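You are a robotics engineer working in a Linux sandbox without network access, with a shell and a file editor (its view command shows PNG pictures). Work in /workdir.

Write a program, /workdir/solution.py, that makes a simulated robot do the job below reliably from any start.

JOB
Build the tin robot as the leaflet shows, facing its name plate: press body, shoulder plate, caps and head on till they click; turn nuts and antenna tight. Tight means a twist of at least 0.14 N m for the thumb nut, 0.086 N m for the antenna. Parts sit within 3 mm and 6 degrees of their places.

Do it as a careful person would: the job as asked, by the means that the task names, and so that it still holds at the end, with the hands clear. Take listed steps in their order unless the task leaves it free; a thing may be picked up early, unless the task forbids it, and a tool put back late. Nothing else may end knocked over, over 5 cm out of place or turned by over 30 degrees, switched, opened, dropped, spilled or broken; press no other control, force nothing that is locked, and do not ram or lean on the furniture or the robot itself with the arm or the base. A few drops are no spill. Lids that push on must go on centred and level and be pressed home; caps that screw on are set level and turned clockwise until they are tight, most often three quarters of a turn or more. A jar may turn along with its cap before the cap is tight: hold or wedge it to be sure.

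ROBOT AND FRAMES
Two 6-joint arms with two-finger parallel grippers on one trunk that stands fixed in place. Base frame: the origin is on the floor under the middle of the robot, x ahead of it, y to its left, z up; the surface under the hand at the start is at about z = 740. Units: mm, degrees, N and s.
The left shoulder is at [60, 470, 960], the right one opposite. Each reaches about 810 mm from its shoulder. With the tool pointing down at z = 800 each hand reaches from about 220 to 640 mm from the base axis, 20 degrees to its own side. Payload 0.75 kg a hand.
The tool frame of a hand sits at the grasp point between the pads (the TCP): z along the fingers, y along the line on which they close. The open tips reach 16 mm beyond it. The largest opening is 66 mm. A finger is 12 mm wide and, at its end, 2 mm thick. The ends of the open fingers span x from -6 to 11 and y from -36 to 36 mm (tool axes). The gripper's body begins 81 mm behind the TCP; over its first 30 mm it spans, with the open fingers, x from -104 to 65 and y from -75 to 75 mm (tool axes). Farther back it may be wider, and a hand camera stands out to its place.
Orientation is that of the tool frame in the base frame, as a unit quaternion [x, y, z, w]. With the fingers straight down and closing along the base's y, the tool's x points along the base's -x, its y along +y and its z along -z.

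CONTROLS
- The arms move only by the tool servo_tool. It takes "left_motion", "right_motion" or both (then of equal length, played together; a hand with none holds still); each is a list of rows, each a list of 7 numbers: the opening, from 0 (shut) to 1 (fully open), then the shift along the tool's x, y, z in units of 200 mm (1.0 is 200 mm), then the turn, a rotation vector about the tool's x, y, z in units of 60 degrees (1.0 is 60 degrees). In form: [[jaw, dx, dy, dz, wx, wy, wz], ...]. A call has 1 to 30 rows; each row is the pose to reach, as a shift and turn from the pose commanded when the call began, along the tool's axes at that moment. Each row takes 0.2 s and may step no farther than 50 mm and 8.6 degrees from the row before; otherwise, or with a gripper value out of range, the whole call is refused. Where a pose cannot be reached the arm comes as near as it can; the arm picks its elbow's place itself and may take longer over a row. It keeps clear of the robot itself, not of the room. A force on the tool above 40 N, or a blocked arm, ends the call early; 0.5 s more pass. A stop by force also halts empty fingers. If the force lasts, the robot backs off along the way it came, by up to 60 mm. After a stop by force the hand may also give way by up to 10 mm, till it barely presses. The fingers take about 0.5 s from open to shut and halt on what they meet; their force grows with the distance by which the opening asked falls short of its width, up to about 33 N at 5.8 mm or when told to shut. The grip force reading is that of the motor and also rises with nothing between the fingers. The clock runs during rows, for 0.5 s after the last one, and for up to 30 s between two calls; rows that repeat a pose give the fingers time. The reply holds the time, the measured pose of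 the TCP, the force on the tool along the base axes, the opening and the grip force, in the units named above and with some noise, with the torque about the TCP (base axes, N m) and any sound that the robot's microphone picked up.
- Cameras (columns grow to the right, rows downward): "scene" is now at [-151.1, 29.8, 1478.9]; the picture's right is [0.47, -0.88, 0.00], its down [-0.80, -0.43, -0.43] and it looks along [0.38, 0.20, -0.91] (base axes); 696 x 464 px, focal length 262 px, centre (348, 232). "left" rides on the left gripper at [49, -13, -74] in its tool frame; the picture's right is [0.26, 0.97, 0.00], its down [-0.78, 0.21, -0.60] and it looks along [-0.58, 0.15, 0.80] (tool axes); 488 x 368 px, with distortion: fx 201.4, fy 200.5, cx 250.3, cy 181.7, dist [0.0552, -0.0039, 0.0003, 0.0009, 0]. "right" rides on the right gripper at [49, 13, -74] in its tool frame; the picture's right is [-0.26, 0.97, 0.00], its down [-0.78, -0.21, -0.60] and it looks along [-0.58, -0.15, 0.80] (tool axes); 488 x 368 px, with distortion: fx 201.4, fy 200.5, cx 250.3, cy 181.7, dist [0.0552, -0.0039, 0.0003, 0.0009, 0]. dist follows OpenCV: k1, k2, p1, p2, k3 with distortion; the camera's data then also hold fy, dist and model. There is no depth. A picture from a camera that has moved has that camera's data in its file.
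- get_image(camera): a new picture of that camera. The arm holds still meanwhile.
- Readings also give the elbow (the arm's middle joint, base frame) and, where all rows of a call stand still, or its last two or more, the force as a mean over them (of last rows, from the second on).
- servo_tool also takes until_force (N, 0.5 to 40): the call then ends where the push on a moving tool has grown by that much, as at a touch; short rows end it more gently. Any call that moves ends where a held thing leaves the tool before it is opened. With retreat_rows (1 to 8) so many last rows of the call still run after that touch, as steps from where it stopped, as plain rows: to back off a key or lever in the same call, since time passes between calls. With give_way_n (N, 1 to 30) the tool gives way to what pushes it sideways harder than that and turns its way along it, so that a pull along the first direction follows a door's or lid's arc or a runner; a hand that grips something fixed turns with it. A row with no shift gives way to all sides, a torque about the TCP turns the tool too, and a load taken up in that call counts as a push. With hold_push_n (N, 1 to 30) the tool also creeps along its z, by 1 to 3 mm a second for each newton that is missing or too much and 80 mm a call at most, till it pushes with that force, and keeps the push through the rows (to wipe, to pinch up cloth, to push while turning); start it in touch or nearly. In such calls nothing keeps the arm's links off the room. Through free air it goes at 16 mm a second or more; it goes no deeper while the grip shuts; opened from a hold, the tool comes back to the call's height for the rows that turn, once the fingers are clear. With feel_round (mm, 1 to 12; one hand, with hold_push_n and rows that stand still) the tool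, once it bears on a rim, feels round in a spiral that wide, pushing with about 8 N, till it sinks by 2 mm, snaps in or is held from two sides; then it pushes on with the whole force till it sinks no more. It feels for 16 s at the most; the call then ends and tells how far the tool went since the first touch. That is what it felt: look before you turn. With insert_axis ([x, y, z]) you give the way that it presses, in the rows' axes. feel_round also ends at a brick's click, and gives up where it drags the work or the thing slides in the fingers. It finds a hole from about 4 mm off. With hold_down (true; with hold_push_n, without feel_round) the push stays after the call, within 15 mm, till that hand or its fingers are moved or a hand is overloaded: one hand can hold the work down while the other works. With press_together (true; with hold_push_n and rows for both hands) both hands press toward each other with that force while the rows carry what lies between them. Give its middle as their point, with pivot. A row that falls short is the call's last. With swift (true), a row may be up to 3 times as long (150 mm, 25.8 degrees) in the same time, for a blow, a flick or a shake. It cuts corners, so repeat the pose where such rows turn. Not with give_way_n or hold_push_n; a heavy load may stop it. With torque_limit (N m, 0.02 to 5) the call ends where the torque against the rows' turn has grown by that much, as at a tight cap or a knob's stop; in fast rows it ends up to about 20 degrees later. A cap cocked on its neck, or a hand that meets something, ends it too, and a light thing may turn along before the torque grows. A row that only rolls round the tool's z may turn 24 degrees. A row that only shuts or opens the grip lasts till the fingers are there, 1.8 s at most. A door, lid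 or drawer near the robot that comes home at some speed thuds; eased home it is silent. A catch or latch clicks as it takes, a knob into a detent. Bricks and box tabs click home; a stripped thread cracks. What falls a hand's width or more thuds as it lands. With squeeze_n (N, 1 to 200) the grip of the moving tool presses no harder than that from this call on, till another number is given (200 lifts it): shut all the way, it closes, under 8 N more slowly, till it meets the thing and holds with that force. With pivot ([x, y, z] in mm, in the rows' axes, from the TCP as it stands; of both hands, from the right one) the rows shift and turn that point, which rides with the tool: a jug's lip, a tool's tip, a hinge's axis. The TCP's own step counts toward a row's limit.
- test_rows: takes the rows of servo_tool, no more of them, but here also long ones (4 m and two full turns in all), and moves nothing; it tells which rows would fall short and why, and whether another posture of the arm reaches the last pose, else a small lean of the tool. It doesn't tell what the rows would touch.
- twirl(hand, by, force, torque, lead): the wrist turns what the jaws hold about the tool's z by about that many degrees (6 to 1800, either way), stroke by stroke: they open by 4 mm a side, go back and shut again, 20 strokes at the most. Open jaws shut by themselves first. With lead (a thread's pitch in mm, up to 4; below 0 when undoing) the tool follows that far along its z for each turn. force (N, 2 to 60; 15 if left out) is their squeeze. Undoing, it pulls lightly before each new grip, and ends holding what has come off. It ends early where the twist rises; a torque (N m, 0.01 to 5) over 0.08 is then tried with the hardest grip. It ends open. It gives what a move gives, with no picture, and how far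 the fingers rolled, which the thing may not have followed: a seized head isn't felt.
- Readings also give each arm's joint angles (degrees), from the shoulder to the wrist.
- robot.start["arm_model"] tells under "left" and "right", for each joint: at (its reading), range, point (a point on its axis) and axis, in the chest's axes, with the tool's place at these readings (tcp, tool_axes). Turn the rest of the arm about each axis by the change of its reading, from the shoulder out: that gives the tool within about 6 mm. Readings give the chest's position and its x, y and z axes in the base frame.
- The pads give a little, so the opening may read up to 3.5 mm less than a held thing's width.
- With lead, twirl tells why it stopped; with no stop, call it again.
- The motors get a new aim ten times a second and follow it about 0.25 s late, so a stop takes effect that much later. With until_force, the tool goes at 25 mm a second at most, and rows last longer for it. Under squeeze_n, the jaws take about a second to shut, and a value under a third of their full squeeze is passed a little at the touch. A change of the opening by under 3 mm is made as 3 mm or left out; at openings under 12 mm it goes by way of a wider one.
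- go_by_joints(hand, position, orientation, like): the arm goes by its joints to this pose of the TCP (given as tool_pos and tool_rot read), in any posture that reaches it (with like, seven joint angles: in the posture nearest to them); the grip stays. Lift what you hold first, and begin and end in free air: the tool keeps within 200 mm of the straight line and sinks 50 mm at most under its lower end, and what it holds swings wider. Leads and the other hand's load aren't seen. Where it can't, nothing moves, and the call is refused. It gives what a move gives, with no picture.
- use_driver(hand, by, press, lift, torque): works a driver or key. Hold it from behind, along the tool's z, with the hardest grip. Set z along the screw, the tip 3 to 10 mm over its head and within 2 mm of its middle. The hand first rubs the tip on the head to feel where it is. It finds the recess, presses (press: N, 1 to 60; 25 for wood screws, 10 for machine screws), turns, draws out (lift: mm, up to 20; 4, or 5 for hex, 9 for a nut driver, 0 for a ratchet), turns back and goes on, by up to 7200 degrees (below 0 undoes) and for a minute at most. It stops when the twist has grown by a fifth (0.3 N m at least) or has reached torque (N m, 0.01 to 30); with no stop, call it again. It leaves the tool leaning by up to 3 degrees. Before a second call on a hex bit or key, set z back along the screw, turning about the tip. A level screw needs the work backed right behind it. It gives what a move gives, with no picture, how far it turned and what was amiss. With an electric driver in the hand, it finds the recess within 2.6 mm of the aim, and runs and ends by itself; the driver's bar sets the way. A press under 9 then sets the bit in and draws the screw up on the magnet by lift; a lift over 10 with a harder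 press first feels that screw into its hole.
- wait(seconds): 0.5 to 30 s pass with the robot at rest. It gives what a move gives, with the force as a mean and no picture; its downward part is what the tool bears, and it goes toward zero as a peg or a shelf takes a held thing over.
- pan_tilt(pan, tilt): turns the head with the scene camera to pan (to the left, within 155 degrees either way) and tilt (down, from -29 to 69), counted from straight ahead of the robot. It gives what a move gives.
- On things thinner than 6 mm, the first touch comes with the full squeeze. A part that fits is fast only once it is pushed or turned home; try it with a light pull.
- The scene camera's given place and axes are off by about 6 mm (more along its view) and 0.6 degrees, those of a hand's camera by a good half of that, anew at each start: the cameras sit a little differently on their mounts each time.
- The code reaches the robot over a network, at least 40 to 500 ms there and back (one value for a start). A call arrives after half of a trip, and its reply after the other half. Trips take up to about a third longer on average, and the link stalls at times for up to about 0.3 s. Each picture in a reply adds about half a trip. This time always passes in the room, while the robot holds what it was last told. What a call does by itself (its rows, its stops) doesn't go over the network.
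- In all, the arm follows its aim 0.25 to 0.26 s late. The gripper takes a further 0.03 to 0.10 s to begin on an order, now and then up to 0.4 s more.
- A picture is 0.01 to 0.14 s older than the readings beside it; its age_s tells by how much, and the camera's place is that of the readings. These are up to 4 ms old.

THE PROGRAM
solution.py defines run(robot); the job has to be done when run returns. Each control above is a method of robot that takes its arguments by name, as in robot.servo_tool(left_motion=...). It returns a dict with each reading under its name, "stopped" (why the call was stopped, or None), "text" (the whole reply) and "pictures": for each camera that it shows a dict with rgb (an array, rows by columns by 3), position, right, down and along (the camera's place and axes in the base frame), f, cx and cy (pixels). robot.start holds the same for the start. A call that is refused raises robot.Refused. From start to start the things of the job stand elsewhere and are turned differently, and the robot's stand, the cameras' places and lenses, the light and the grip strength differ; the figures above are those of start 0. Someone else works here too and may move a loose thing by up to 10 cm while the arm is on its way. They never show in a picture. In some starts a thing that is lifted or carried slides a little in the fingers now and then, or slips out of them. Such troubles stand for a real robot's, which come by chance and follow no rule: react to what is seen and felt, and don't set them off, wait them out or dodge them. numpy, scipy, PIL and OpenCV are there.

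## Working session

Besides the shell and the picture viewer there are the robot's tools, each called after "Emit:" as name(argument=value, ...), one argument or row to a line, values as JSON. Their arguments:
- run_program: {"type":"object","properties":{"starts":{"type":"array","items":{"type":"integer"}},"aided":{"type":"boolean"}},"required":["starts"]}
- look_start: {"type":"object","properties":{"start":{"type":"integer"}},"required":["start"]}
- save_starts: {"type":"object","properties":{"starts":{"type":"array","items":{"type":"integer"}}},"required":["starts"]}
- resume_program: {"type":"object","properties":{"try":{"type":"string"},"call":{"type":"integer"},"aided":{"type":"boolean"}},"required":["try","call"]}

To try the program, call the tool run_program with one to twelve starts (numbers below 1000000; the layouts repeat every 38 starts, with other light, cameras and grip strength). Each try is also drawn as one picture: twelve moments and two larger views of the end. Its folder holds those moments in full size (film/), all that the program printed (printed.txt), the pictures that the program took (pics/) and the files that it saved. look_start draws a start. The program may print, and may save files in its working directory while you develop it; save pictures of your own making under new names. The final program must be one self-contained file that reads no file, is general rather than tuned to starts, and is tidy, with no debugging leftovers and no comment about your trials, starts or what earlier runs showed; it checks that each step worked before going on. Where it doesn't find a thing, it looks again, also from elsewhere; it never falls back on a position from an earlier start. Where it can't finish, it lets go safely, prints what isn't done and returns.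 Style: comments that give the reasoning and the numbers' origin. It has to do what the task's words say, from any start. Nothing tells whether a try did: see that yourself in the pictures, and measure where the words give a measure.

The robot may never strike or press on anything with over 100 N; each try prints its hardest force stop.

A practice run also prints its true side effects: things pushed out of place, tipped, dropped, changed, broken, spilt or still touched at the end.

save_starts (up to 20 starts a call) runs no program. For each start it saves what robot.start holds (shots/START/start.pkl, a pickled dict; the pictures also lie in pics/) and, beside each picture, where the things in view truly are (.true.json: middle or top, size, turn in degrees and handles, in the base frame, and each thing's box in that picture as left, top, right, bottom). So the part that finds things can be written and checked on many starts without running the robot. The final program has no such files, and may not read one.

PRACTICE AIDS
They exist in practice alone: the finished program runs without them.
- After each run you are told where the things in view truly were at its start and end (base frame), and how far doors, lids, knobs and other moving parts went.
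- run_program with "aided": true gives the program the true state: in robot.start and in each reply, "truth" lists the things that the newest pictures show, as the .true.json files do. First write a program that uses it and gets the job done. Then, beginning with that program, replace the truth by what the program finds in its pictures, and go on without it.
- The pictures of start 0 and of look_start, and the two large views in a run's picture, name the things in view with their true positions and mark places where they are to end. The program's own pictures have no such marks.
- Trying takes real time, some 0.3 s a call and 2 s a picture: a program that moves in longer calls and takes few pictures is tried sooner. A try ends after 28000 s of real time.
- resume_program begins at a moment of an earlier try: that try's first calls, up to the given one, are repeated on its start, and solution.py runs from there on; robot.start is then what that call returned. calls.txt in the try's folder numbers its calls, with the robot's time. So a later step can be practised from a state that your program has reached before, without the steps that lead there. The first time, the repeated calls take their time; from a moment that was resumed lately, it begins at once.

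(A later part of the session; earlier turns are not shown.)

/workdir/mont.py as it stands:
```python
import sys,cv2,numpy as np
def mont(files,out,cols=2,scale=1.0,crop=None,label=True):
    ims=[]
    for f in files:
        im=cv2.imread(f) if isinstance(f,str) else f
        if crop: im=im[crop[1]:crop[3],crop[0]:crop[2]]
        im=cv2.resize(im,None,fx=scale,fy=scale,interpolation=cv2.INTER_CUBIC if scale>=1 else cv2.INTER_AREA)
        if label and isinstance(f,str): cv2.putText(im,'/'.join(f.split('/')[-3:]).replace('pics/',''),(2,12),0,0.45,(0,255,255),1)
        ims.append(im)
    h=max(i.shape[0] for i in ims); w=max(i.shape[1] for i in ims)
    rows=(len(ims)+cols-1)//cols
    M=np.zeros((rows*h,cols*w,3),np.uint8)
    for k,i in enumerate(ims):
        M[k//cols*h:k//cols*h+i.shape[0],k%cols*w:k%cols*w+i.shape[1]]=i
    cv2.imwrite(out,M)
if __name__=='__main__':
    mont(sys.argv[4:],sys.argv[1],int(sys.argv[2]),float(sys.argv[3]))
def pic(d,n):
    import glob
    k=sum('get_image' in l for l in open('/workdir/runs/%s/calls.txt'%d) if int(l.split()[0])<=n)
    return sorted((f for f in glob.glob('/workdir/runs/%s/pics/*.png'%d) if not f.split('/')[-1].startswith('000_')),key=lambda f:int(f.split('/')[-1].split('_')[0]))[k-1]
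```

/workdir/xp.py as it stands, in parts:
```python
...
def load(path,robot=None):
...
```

View /workdir/v/a.png

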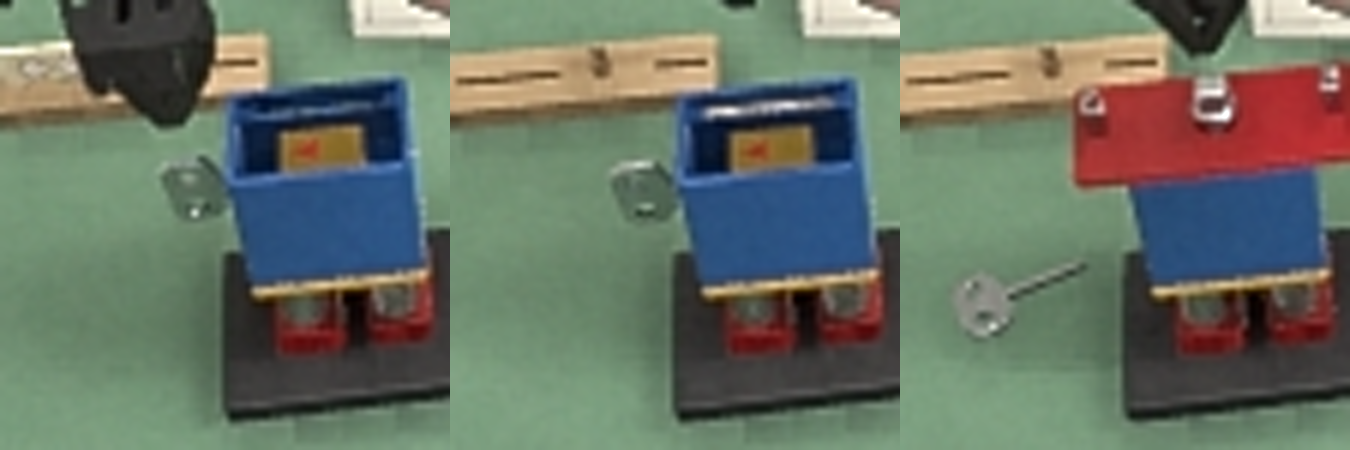

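```bash
cd /workdir; awk '$1>=512 && $1<=575' runs/067_start59/out.txt | grep -v ' blob \|stops so far' | awk '!(/ fit / && $1==p){print} {if(/ fit /)p=$1}' | cut -c1-260
```

```text
513     fit lr motor 0.72/81 body 0.79/315 stand 0.84/68 leg 0.69/29 leg 0.80/20 hip 0.72/134 nut 0.00/0 nut 0.00/0 jump 1.3
513   in hand [ 0.71 -1.68  0.31 -4.36 -1.29 -0.06] 35.00
513   in place 0.97 [ 0.89  0.02  0.   -1.19  0.05 -0.21]
517     fit lr motor 0.74/67 body 0.83/263 stand 0.85/81 leg 0.73/29 leg 0.78/19 hip 0.68/101 nut 0.00/0 nut 0.00/0 jump 1.5
517 placed motor 0.74 1.14 [ 0.15 -0.14  0.    0.13  0.15 -0.37]
518 CHECKPOINT done motor real 1651
518    truth [[-0.0, 9.5, 111.9, 0.0, 0.0, 0.0]]
519 move key left [2. 0. 4.] 0 0 0 [641.74 320.84 763.18] False
522     fit l key 0.78/87 panel 0.00/0 rack 0.84/186 jump 1.6
522 move key left [6. 0. 9.] 180 0 0 [641.92 320.3  762.74] False
525     fit l key 0.77/54 panel 0.78/33 rack 0.81/150 jump 1.5
525 move key left [2. 0. 4.] 180 10 0 [641.75 320.09 762.62] False
527     fit l key 0.78/59 panel 0.80/37 rack 0.83/141 jump 0.9
528   grasp miss [-1.86  2.13  1.92 -0.34 -0.03 -0.12] [-7.9  2.   1.8] [ 0.16 -0.09  0.28  0.04 -0.23 -0.06]
531     fit l key 0.63/17 jump 0.9
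531   in hand [ 0.8  -0.04  3.14  1.04 -1.47  0.12] 2.60
531 CHECKPOINT held key real 1671
534     fit r key 0.73/74 jump 0.5
534   in hand [ 0.89 -0.04  3.21  1.07 -0.35  0.03] 2.60
535 CHECKPOINT TROUBLE the left arm was stopped: stopped in row 16 (right hand): the force on the tool passed its limit at 42 N (the readings are from after the stop) (hand on the other arm); the commanded pose is now the measured one real 1697
541   jump 6.97 ['stand', 'foot', 'foot', 'leg', 'leg', 'hip', 'nut', 'nut', 'body', 'motor']
541     fit r stand 0.15/65 foot 0.11/25 foot 0.25/123 leg 0.12/35 leg 0.00/0 hip 0.07/40 nut 0.00/0 nut 0.00/0 body 0.22/137 motor 0.32/10 jump 5.9
541 CHECKPOINT TROUBLE the stand is not where it was real 1715
546 lead [468.1  206.05 752.  ] 1 0 ['stand']
548 CHECKPOINT view real 1733
548     fit r cap 0.85/37 jump 0.6
550 CHECKPOINT view real 1740
550   way round stand 197.13 46.49
550     fit r stand 0.79/106 foot 0.65/27 foot 0.76/82 leg 0.76/18 leg 0.38/4 hip 0.83/30 nut 0.00/0 nut 0.00/0 body 0.82/82 motor 0.19/2 jump 0.8
550   found stand [423.74 191.99 791.26] [0. 0. 1.] -90.46
552     fit r stand 0.81/107 foot 0.79/66 foot 0.77/116 leg 0.72/15 leg 0.82/12 hip 0.83/57 nut 0.00/0 nut 0.00/0 body 0.83/154 motor 0.70/12 jump 1.7
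553 REFUSED go_by_joints it found no way there; nothing moved
553 CHECKPOINT TROUBLE go_by_joints was refused: it found no way there; nothing moved real 1753
559     fit l key 0.24/19 jump 1.3
559   in hand [ 0.24 -0.17  7.44  0.53 13.44 -0.28] 2.60
560   set down miss [ 1.08 -2.53 -1.07  0.12  0.16 -0.09] [-0.8  0.1  6.1]
564 CHECKPOINT view real 1779
564     fit l rack 0.76/97 arm 0.00/0 panel 0.47/6 ring 0.70/55 cap 0.85/33 jump 1.9
566 CHECKPOINT view real 1783
566     fit l rack 0.80/85 panel 0.62/29 ring 0.64/34 jump 0.9
568 CHECKPOINT view real 1790
568     fit l stand 0.32/102 rack 0.79/182 body 0.00/0 hip 0.77/7 panel 0.82/86 foot 0.74/117 foot 0.65/15 motor 0.00/0 leg 0.00/0 leg 0.76/26 nut 0.00/0 nut 0.00/0 jump 2.6
570 CHECKPOINT view real 1795
570     fit l rack 0.83/110 arm 0.82/8 panel 0.68/38 ring 0.72/71 cap 0.00/0 jump 1.0
572 CHECKPOINT view real 1801
572     fit l stand 0.36/109 rack 0.78/73 hip 0.81/65 panel 0.00/0 foot 0.71/45 foot 0.70/45 leg 0.60/24 leg 0.70/18 ring 0.61/39 nut 0.00/0 jump 1.8
```

```bash
cd /workdir; grep -n "CHECKPOINT \(done\|held\|TROUBLE\)\|thud\|crack\| move " runs/067_start43/out.txt | cut -d: -f2- | cut -c1-150 | head -50
```

```text
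74 move foot left [0. 0. 9.] 0 0 0 [451.43 144.42 748.48] [455. 480. 740.]
76 CHECKPOINT TROUBLE the foot is not where it was real 214
87 move foot left [0. 0. 9.] 0 0 0 [457.92  82.11 748.44] [455. 480. 740.]
98 move leg left [ 0.  0. 36.] 60 0 0 [402.92 254.7  763.37] [320. 315. 740.]
109 move nut left [0.  0.  8.5] 60 0 0 [457.72 256.4  747.14] [485. 420. 740.]
117 CHECKPOINT TROUBLE the left arm was stopped: stopped in row 4 (left hand): the held thing left the tool; the commanded pose is now the measured on
128 move nut left [0.  0.  8.5] 60 0 0 [424.46 248.07 747.19] [485. 420. 740.]
139 move crown right [0. 0. 6.] 135 -10 0 [461.54 -32.65 745.03] [305. -45. 740.]
188 move foot left [0. 0. 9.] 180 0 0 [454.1  479.14 748.45] False
194 CHECKPOINT held foot real 433
213 CHECKPOINT done foot real 499
214 move foot left [0. 0. 9.] 0 0 0 [282.85  36.29 748.43] False
221 CHECKPOINT TROUBLE the foot is not seen in the fingers real 514
222 CHECKPOINT TROUBLE the right arm was stopped: stopped in row 1 (left hand): the held thing left the tool; the commanded pose is now the measured o
234 move foot left [0. 0. 9.] 0 0 0 [281.03  35.95 748.44] False
240 CHECKPOINT held foot real 548
240 CHECKPOINT TROUBLE the foot can not go on as it is held real 548
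250 move foot left [0. 0. 9.] 0 0 0 [274.31  49.8  748.45] False
256 CHECKPOINT held foot real 577
276 CHECKPOINT done foot real 639
277 move leg left [ 0.  0. 36.] 60 0 0 [281.18 375.75 763.3 ] False
284 CHECKPOINT held leg real 650
300 CHECKPOINT done leg real 696
301 move leg left [ 0.  0. 36.] 60 0 0 [320.12 315.23 763.29] False
308 CHECKPOINT held leg real 708
324 CHECKPOINT done leg real 758
325 move hip left [0.  0.  9.8] 180 0 0 [566.36 501.25 745.52] False
332 CHECKPOINT held hip real 771
348 CHECKPOINT done hip real 815
349 move nut left [0.  0.  8.5] 30 0 0 [329.37 253.68 747.13] False
356 CHECKPOINT held nut real 828
421 CHECKPOINT done nut real 1170
422 move nut left [0.  0.  8.5] 60 0 0 [484.   418.71 747.19] False
429 CHECKPOINT held nut real 1182
550 CHECKPOINT TROUBLE the nut does not get tight real 1729
668 CHECKPOINT TROUBLE the nut does not get tight real 2274
786 CHECKPOINT TROUBLE the nut does not get tight real 2825
904 CHECKPOINT TROUBLE the nut does not get tight real 3361
1022 CHECKPOINT TROUBLE the nut does not get tight real 3927
1140 CHECKPOINT TROUBLE the nut does not get tight real 4479
1258 CHECKPOINT TROUBLE the nut does not get tight real 5003
1376 CHECKPOINT TROUBLE the nut does not get tight real 5561
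1494 CHECKPOINT TROUBLE the nut does not get tight real 6128
```

```bash
cd /workdir; awk '$1>=422 && $1<=500' runs/067_start43/out.txt | grep -v ' blob \|stops so far' | awk '!(/ fit / && $1==p){print} {if(/ fit /)p=$1}' | cut -c1-200; cat > t.py <<'E'
from xp import *
for n in (109,117,128,139,348,421,429,550):
    import os
    ns=[int(f[3:-4]) for f in os.listdir('runs/067_start43') if f.startswith('ck_')]
    m=min(k for k in ns if k>=n)
    sc=load('067_start43/ck_%d.pkl'%m)
    print(m,[(t['centre'],t['tilt'],t['yaw'],t['foot_top_z']) for t in sc.truth if 'nut' in t['name']])
E
python t.py
```

```text
422 move nut left [0.  0.  8.5] 60 0 0 [484.   418.71 747.19] False
425     fit l nut 0.79/48 jump 0.4
426   grasp miss [ 0.38 -0.4  -1.22  0.09 -0.17 -0.2 ] [1.5 0.  2. ] [-0.    0.04  0.03  0.12 -0.03 -0.01]
429     fit l nut 0.78/48 jump 2.0
429   in hand [ 3.19 -1.74 -0.06 -0.27 -1.28  0.05] 17.60
429 CHECKPOINT held nut real 1182
431     fit l nut 0.67/49 stand 0.83/72 foot 0.85/41 leg 0.00/0 leg 0.00/0 hip 0.76/243 nut 0.68/80 jump 1.5
431   in hand [ 3.36 -1.81 -0.39 -0.07 -1.27  0.12] 17.60
435     fit lr nut 0.69/68 stand 0.82/182 foot 0.76/142 leg 0.79/30 leg 0.83/10 hip 0.71/355 nut 0.63/110 jump 1.1
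435   in hand [ 3.33 -1.83 -0.29 -0.41 -1.47  0.1 ] 17.60
435   lined up 17.89 [-0.29  0.11  0.    0.2  -0.4  -0.05] [0.28 0.25 0.38 0.96 0.9  1.1 ]
436   peck depth 3.7 push 1.5 [ 0.34 -0.32  0.   -0.01 -0.01  0.03] [0. 0. 0.]
437   slid 4.70 5.41 [ 0.43 -0.29  0.    0.02  0.1   0.02] 2.30
439     fit lr nut 0.70/69 stand 0.82/175 foot 0.77/145 leg 0.78/29 leg 0.84/9 hip 0.68/356 nut 0.60/118 jump 1.9
439   in hand [ 3.31 -1.8  -0.35 -0.27 -1.31  0.13] 17.60
439   in place 5.29 [ 0.19 -0.42  0.    0.08  0.34 -0.01]
444     fit l stand 0.72/91 foot 0.71/53 leg 0.58/7 leg 0.00/0 hip 0.66/204 nut 0.71/59 nut 0.61/77 jump 3.1
447   stroke 2.38 [-0.02 -0.24  0.7 ] 17.80 -134.58 0.09 False
450     fit l stand 0.72/95 foot 0.74/56 leg 0.40/8 leg 0.00/0 hip 0.63/183 nut 0.70/57 nut 0.65/73 jump 1.3
453   stroke 1.75 [ 0.04 -2.02  0.45] 19.00 -105.16 0.01 False
456     fit l stand 0.71/95 foot 0.75/55 leg 0.38/6 leg 0.00/0 hip 0.63/181 nut 0.70/58 nut 0.67/73 jump 1.5
459   stroke 0.83 [-0.44 -2.45  1.76] 19.00 -104.52 0.07 False
462     fit l stand 0.73/94 foot 0.77/55 leg 0.38/8 leg 0.00/0 hip 0.66/181 nut 0.72/57 nut 0.65/72 jump 1.5
465   stroke 0.94 [-0.9  -3.23  1.98] 19.00 -105.32 0.06 False
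468     fit l stand 0.73/94 foot 0.77/54 leg 0.42/8 leg 0.00/0 hip 0.67/180 nut 0.71/57 nut 0.69/72 jump 1.1
471   stroke 0.55 [ 0.05 -2.3   1.99] 19.00 -104.60 0.04 False
474     fit l stand 0.73/95 foot 0.77/55 leg 0.36/6 leg 0.00/0 hip 0.66/184 nut 0.71/57 nut 0.68/73 jump 0.9
477   stroke 0.46 [-0.03 -1.52  1.24] 19.00 -105.04 0.07 False
480     fit l stand 0.72/94 foot 0.78/56 leg 0.45/6 leg 0.00/0 hip 0.64/180 nut 0.72/57 nut 0.66/73 jump 1.3
483   stroke 0.89 [ 0.06 -2.6   1.  ] 19.00 -104.90 0.07 False
486     fit l stand 0.72/95 foot 0.77/54 leg 0.53/7 leg 0.00/0 hip 0.66/183 nut 0.72/59 nut 0.69/73 jump 0.9
489   stroke 0.71 [-0.94 -3.1   1.07] 18.90 -105.11 0.05 False
492     fit l stand 0.74/94 foot 0.78/57 leg 0.27/6 leg 0.00/0 hip 0.66/182 nut 0.72/58 nut 0.68/72 jump 0.8
495   stroke 0.50 [ 0.47 -1.25  1.18] 18.90 -104.98 0.10 False
498     fit l stand 0.71/94 foot 0.77/56 leg 0.30/6 leg 0.00/0 hip 0.64/179 nut 0.72/57 nut 0.68/73 jump 1.1
117 [([326.0, 251.0, 747.0], 0, -15.0, [740.0, 754.0]), ([456.0, 253.0, 780.0], 0, 131.0, [773.0, 787.0])]
117 [([326.0, 251.0, 747.0], 0, -15.0, [740.0, 754.0]), ([456.0, 253.0, 780.0], 0, 131.0, [773.0, 787.0])]
128 [([326.0, 251.0, 747.0], 0, -15.0, [740.0, 754.0]), ([456.0, 253.0, 780.0], 0, 131.0, [773.0, 787.0])]
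187 [([326.0, 251.0, 747.0], 0, -15.0, [740.0, 754.0]), ([480.0, 417.0, 747.0], 180, 122.0, [740.0, 754.0])]
348 [([326.0, 251.0, 747.0], 0, -15.0, [740.0, 754.0]), ([480.0, 417.0, 747.0], 180, 122.0, [740.0, 754.0])]
421 [([424.0, 210.0, 836.0], 0, -48.0, [829.0, 843.0]), ([480.0, 417.0, 747.0], 180, 122.0, [740.0, 754.0])]
429 [([424.0, 210.0, 836.0], 0, -48.0, [829.0, 843.0]), ([483.0, 415.0, 779.0], 179, 105.0, [772.0, 787.0])]
550 [([424.0, 210.0, 836.0], 0, -48.0, [829.0, 843.0]), ([448.0, 173.0, 836.0], 180, -165.0, [829.0, 843.0])]
```

```bash
cd /workdir; cat > t.py <<'E'
from mont import *
from xp import *
d='067_start43'
ims=[]
for n in (352,356,425,429,444,450,435,439):
    f=pic(d,n); im=cv2.imread(f); hsv=cv2.cvtColor(im,cv2.COLOR_BGR2HSV)
    m=((hsv[...,0]>15)&(hsv[...,0]<32)&(hsv[...,1]>120)&(hsv[...,2]>70)).astype(np.uint8)
    k,l,s,c=cv2.connectedComponentsWithStats(m)
    i=min([i for i in range(1,k) if s[i,4]>100],key=lambda i:np.linalg.norm(c[i]-[244,170]))
    u=np.clip(c[i].astype(int),45,[440,320]); print(f,u)
    ims.append(cv2.resize(im[u[1]-45:u[1]+45,u[0]-45:u[0]+45],None,fx=4,fy=4,interpolation=cv2.INTER_CUBIC))
mont(ims,'v/a.png',4,1.0)
E
python t.py
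```

```text
/workdir/runs/067_start43/pics/393_left.png [253 119]
/workdir/runs/067_start43/pics/397_left.png [253 156]
/workdir/runs/067_start43/pics/470_left.png [250 121]
/workdir/runs/067_start43/pics/474_left.png [251 161]
/workdir/runs/067_start43/pics/489_left.png [244 139]
/workdir/runs/067_start43/pics/496_left.png [246 155]
/workdir/runs/067_start43/pics/480_right.png [257 127]
/workdir/runs/067_start43/pics/484_right.png [257 125]
```

View /workdir/v/a.png

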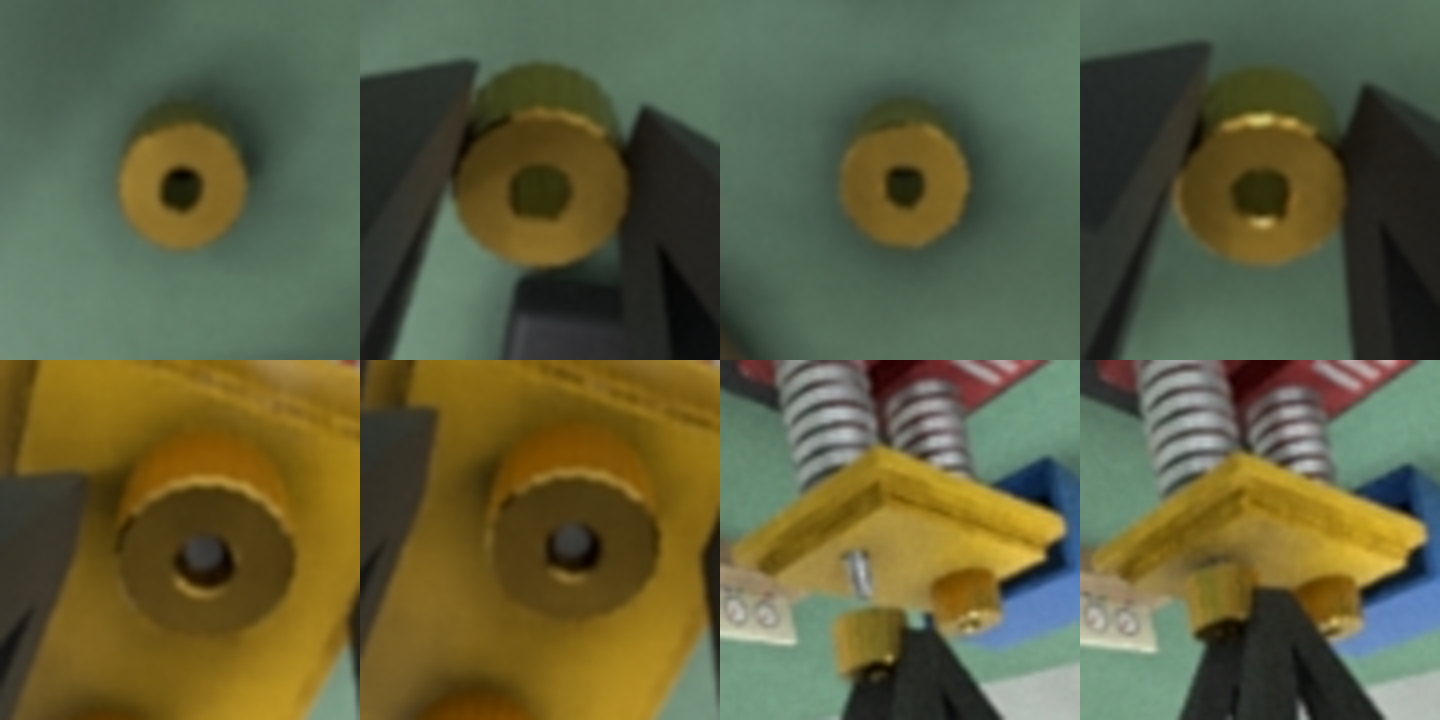

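```bash
cd /workdir; for d in runs/06[5-7]_start*; do echo -n "$(basename $d): "; awk '/CHECKPOINT held (nut|antenna)/{printf " |"} / stroke /{printf " %.1f%s",$3,($NF=="True"?"!":"")} /does not get tight/{exit}' $d/out.txt; echo; done | cut -c1-250; awk '/^#53[2-6] /,/^#537/' runs/067_start59/log.txt | grep "^#\|tool_pos\|joint a\|stopp" | cut -c1-200 | head -40
```

```text
065_start44:  | 5.8 5.2 4.5 3.6 2.8 2.1 1.3 0.5! | 5.9 5.0 4.2 3.2 2.4 1.6 0.8 0.1! | 3.2 2.4 1.5 1.1!
065_start68:  | 6.1 5.5 5.0 3.9 2.9 1.7 1.2 0.5! | 6.0 5.2 4.4 3.5 2.7 1.6 1.0 0.0!
065_start74:  | 6.4 5.6 4.9 4.1 3.4 2.5 1.7 0.9! | 6.2 5.4 4.6 3.8 3.0 2.2 1.2 0.5! | 3.6 3.0 2.0 1.7!
065_start83:  | 6.1 4.6 4.4 2.9 2.2 1.4 0.4 0.1! | 5.9 5.2 4.2 3.4 2.5 1.7 0.9 0.2! | 3.0 2.5 1.6 1.5!
066_start106:  | 6.2 5.4 4.6 3.7 2.9 2.0 1.2 0.5! | 6.6 5.9 5.2 4.3 3.5 2.7 1.8 1.1!
066_start52:  | 6.3 5.7 4.8 3.8 3.0 2.1 1.2 0.5! | 5.9 5.2 4.5 3.6 2.8 2.0 1.1 0.5! | 3.1 2.5 1.8 1.3!
066_start58:  | 6.3 6.4 5.6 5.0 4.0 3.1 2.3 1.6 0.6! | 6.0 5.4 4.7 3.7 3.1 2.2 1.5 0.9! | 3.2 2.7 1.8 1.4!
066_start73:  | 6.2 5.5 4.6 4.0 3.1 2.3 1.4 0.8! | 6.3 5.7 5.0 4.0 3.1 2.4 1.5 0.8! | 3.0 2.5 1.6 0.9!
067_start38:  | 6.3 5.5 4.8 3.9 3.1 2.2 1.3 0.6! | 6.3 5.8 5.0 3.9 3.2 2.2 1.4 0.7! | 3.5 2.6 1.7 1.4!
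067_start39:  | 5.7 5.5 4.7 3.8 2.8 2.1 1.2 0.5! | 5.9 5.2 4.8 3.8 3.0 2.1 1.4 0.4! | 2.8 2.1 1.5 1.0!
067_start43:  | 6.4 5.7 5.2 4.2 3.4 2.4 1.7 0.8! | 2.4 1.8 0.8 0.9 0.6 0.5 0.9 0.7 0.5 0.8 0.6 0.6 0.3 0.5 0.3 0.4 0.4 1.2
067_start51:  | 6.0 5.5 4.6 3.6 2.9 1.9 1.0 0.3! | 6.8 5.8 5.1 4.3 3.4 2.5 1.8 0.9! | 3.7 2.5 2.2 2.3!
067_start53:  | 6.2 4.9 3.8 2.9 2.3 1.5 0.9 -0.2! | 6.5 5.6 4.7 3.8 3.2 2.3 1.5 0.7! | 3.0 3.6 2.4 1.6 2.2! 2.2!
067_start59:  | 6.3 6.8 6.9 6.0 5.3 4.9 4.0 3.0 2.5 1.9 1.4! 0.8! | 6.5 6.5 6.1 5.3 4.6 4.0 3.1 1.9 1.1!
067_start62:  | 6.4 4.9 4.0 3.2 2.4 1.5 0.8 0.0! | 6.5 5.6 4.7 3.8 2.9 2.1 1.1 0.7! | 3.3 2.8 2.2 1.0 1.6!
067_start72:  | 6.7 6.1 5.6 4.4 3.8 3.0 1.9 1.2! | 6.8 6.1 5.3 4.3 3.5 2.8 1.9 1.2! | 3.6 1.9 1.0 0.8!
#532 servo_tool {'left_motion': 23} real 7.4
left_tool_pos: [455.4, 203.6, 956.2]
left_joint angles: [33.7, 24.7, 0.0, 75.2, 0.6, 79.6, -11.6]
right_tool_pos: [371.9, -414.2, 1079.6]
right_joint angles: [10.0, -12.9, 0.0, 100.6, 0.2, 84.8, 82.5]
#533 servo_tool {'right_motion': 17} real 4.8
left_tool_pos: [455.1, 203.8, 956.6]
left_joint angles: [33.8, 24.6, 0.0, 75.3, 0.6, 79.6, -11.6]
right_tool_pos: [412.4, 108.3, 959.7]
right_joint angles: [58.9, 36.4, 0.0, 72.4, -3.9, 14.5, 1.8]
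#534 get_image {'camera': 'right'} real 0.9
#535 servo_tool {'left_motion': 16} real 10.0
left_tool_pos: [443.6, 136.8, 916.6]
left_joint angles: [37.2, 31.0, 0.0, 73.1, 10.2, 73.2, 95.4]
right_tool_pos: [411.2, 110.5, 960.8]
right_joint angles: [59.1, 36.6, 0.0, 72.0, -3.5, 14.5, 1.6]
stopped in row 16 (right hand): the force on the tool passed its limit at 42 N (the readings are from after the stop) (hand on the other arm); the commanded pose is now the measured one
#536 servo_tool {'right_motion': 1} real 2.2
left_tool_pos: [443.6, 136.8, 916.6]
left_joint angles: [37.2, 31.0, 0.0, 73.1, 10.2, 73.2, 95.4]
right_tool_pos: [411.2, 110.5, 960.8]
right_joint angles: [59.1, 36.6, 0.0, 72.0, -3.4, 14.5, 1.5]
#537 servo_tool {'right_motion': 4} real 3.5
```

```bash
cd /workdir; awk '$1>=553' runs/067_start59/out.txt | grep "lead\|TROUBLE\|shove\|hunch\|found\| move \|phantom" | cut -c1-120 | head -50; cat > t.py <<'E'
from xp import *
import os
ns=sorted(int(f[3:-4]) for f in os.listdir('runs/067_start59') if f.startswith('ck_'))
last=None
for m in ns:
    if m<530: continue
    sc=load('067_start59/ck_%d.pkl'%m)
    v=[(t['name'],t['centre'],t['tilt'],t['yaw'],t['foot_top_z']) for t in sc.truth if 'key' in t['name'] or 'ring' in t['name'] and 'spring' not in t['name']]
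    if v!=last: print(m,v)
    last=v
E
python t.py | head
```

```text
553 REFUSED go_by_joints it found no way there; nothing moved
553 CHECKPOINT TROUBLE go_by_joints was refused: it found no way there; nothing moved real 1753
576 CHECKPOINT TROUBLE the key was not seen again after it was set down real 1813
587 lead [505. 205. 752.] 0 0 ['key']
589 lead [600. 205. 752.] 0 0 ['key']
591 lead [600. 300. 752.] 0 0 ['key']
597 lead [790. 680. 752.] 0 0 ['key']
599 lead [505. 300. 752.] 0 0 ['key']
602 lead [790. 775. 752.] 0 0 ['key']
604 lead [695. 395. 752.] 0 0 ['key']
606 lead [505.  15. 752.] 0 0 ['key']
608 lead [790. 585. 752.] 0 0 ['key']
610 lead [315.  15. 752.] 0 0 ['key']
612 lead [315. -80. 752.] 0 0 ['key']
615 lead [695. 300. 752.] 0 0 ['key']
618 lead [ 505. -270.  752.] 0 0 ['key']
621 lead [315. 205. 752.] 0 0 ['key']
624 lead [315. 110. 752.] 0 0 ['key']
626 lead [410. 110. 752.] 0 0 ['key']
629 lead [505. 205. 752.] 0 0 ['key']
631 lead [600. 205. 752.] 0 0 ['key']
633 lead [600. 300. 752.] 0 0 ['key']
639 lead [790. 680. 752.] 0 0 ['key']
641 lead [505. 300. 752.] 0 0 ['key']
643 lead [790. 775. 752.] 0 0 ['key']
645 lead [695. 395. 752.] 0 0 ['key']
647 lead [505.  15. 752.] 0 0 ['key']
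649 lead [790. 585. 752.] 0 0 ['key']
652 lead [315.  15. 752.] 0 0 ['key']
654 lead [315. -80. 752.] 0 0 ['key']
657 lead [695. 300. 752.] 0 0 ['key']
660 lead [ 505. -270.  752.] 0 0 ['key']
663 lead [315. 205. 752.] 0 0 ['key']
666 lead [315. 110. 752.] 0 0 ['key']
668 lead [410. 110. 752.] 0 0 ['key']
670 CHECKPOINT TROUBLE the key was not found real 2023
679 lead [505. 205. 752.] 0 0 ['key']
682 lead [600. 205. 752.] 0 0 ['key']
684 lead [600. 300. 752.] 0 0 ['key']
690 lead [790. 680. 752.] 0 0 ['key']
692 lead [505. 300. 752.] 0 0 ['key']
694 lead [790. 775. 752.] 0 0 ['key']
696 lead [695. 395. 752.] 0 0 ['key']
698 lead [505.  15. 752.] 0 0 ['key']
700 lead [790. 585. 752.] 0 0 ['key']
702 lead [315.  15. 752.] 0 0 ['key']
705 lead [315. -80. 752.] 0 0 ['key']
709 lead [695. 300. 752.] 0 0 ['key']
712 lead [ 505. -270.  752.] 0 0 ['key']
715 lead [315. 205. 752.] 0 0 ['key']
531 [('winding key', [638.0, 317.0, 796.0], 0, -94.0, [777.0, 815.0]), ('neck ring', [576.0, 403.0, 745.0], 0, -174.0, [740.0, 750.0])]
535 [('winding key', [451.0, 151.0, 915.0], 18, -119.0, [887.0, 944.0]), ('neck ring', [576.0, 403.0, 745.0], 0, -174.0, [740.0, 750.0])]
541 [('winding key', [376.0, 434.0, 1085.0], 28, -90.0, [1053.0, 1118.0]), ('neck ring', [576.0, 403.0, 745.0], 0, -174.0, [740.0, 750.0])]
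548 [('winding key', [375.0, 435.0, 1085.0], 28, -90.0, [1052.0, 1117.0]), ('neck ring', [576.0, 403.0, 745.0], 0, -174.0, [740.0, 750.0])]
550 [('winding key', [374.0, 435.0, 1085.0], 28, -90.0, [1052.0, 1118.0]), ('neck ring', [576.0, 403.0, 745.0], 0, -174.0, [740.0, 750.0])]
553 [('winding key', [433.0, 175.0, 958.0], 27, 136.0, [926.0, 991.0]), ('neck ring', [576.0, 403.0, 745.0], 0, -174.0, [740.0, 750.0])]
564 [('winding key', [554.0, 275.0, 753.0], 19, 160.0, [724.0, 782.0]), ('neck ring', [576.0, 403.0, 745.0], 0, -174.0, [740.0, 750.0])]
```

```bash
cd /workdir; cat > t.py <<'E'
from mont import *
d='067_start59'
mont([pic(d,n) for n in (564,566,568,570,572,574)],'v/a.png',3,1.0)
E
python t.py; awk '$1>=562 && $1<=576' runs/067_start59/out.txt | grep blob | cut -c1-200
```

```text
564     blob 4060 [466. 182.] 
564     blob 254 [558. 279.] 
564     blob 3335 [467. 192.] 
566     blob 4605 [411. 317.] 
566     blob 165 [568. 274.] 
566     blob 123 [697. 126.] 
566     blob 94 [551. 299.] 
568     blob 94 [568. 275.] 
568     blob 87 [540. 257.] 
570     blob 3740 [509.  88.] 
570     blob 174 [561. 278.] 
572     blob 255 [570. 273.] 
572     blob 108 [534. 294.] 
576     blob 2894 [634. 299.] rack z+ -94 g2664 q0.55 l249 | rack z+ 85 g2632 q0.55 l-249
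576     blob 223 [569. 274.] 
576     blob 132 [533. 281.] antenna y+ 65 g114 q0.27 l80 | antenna y+ -114 g76 q0.16 l-80
```

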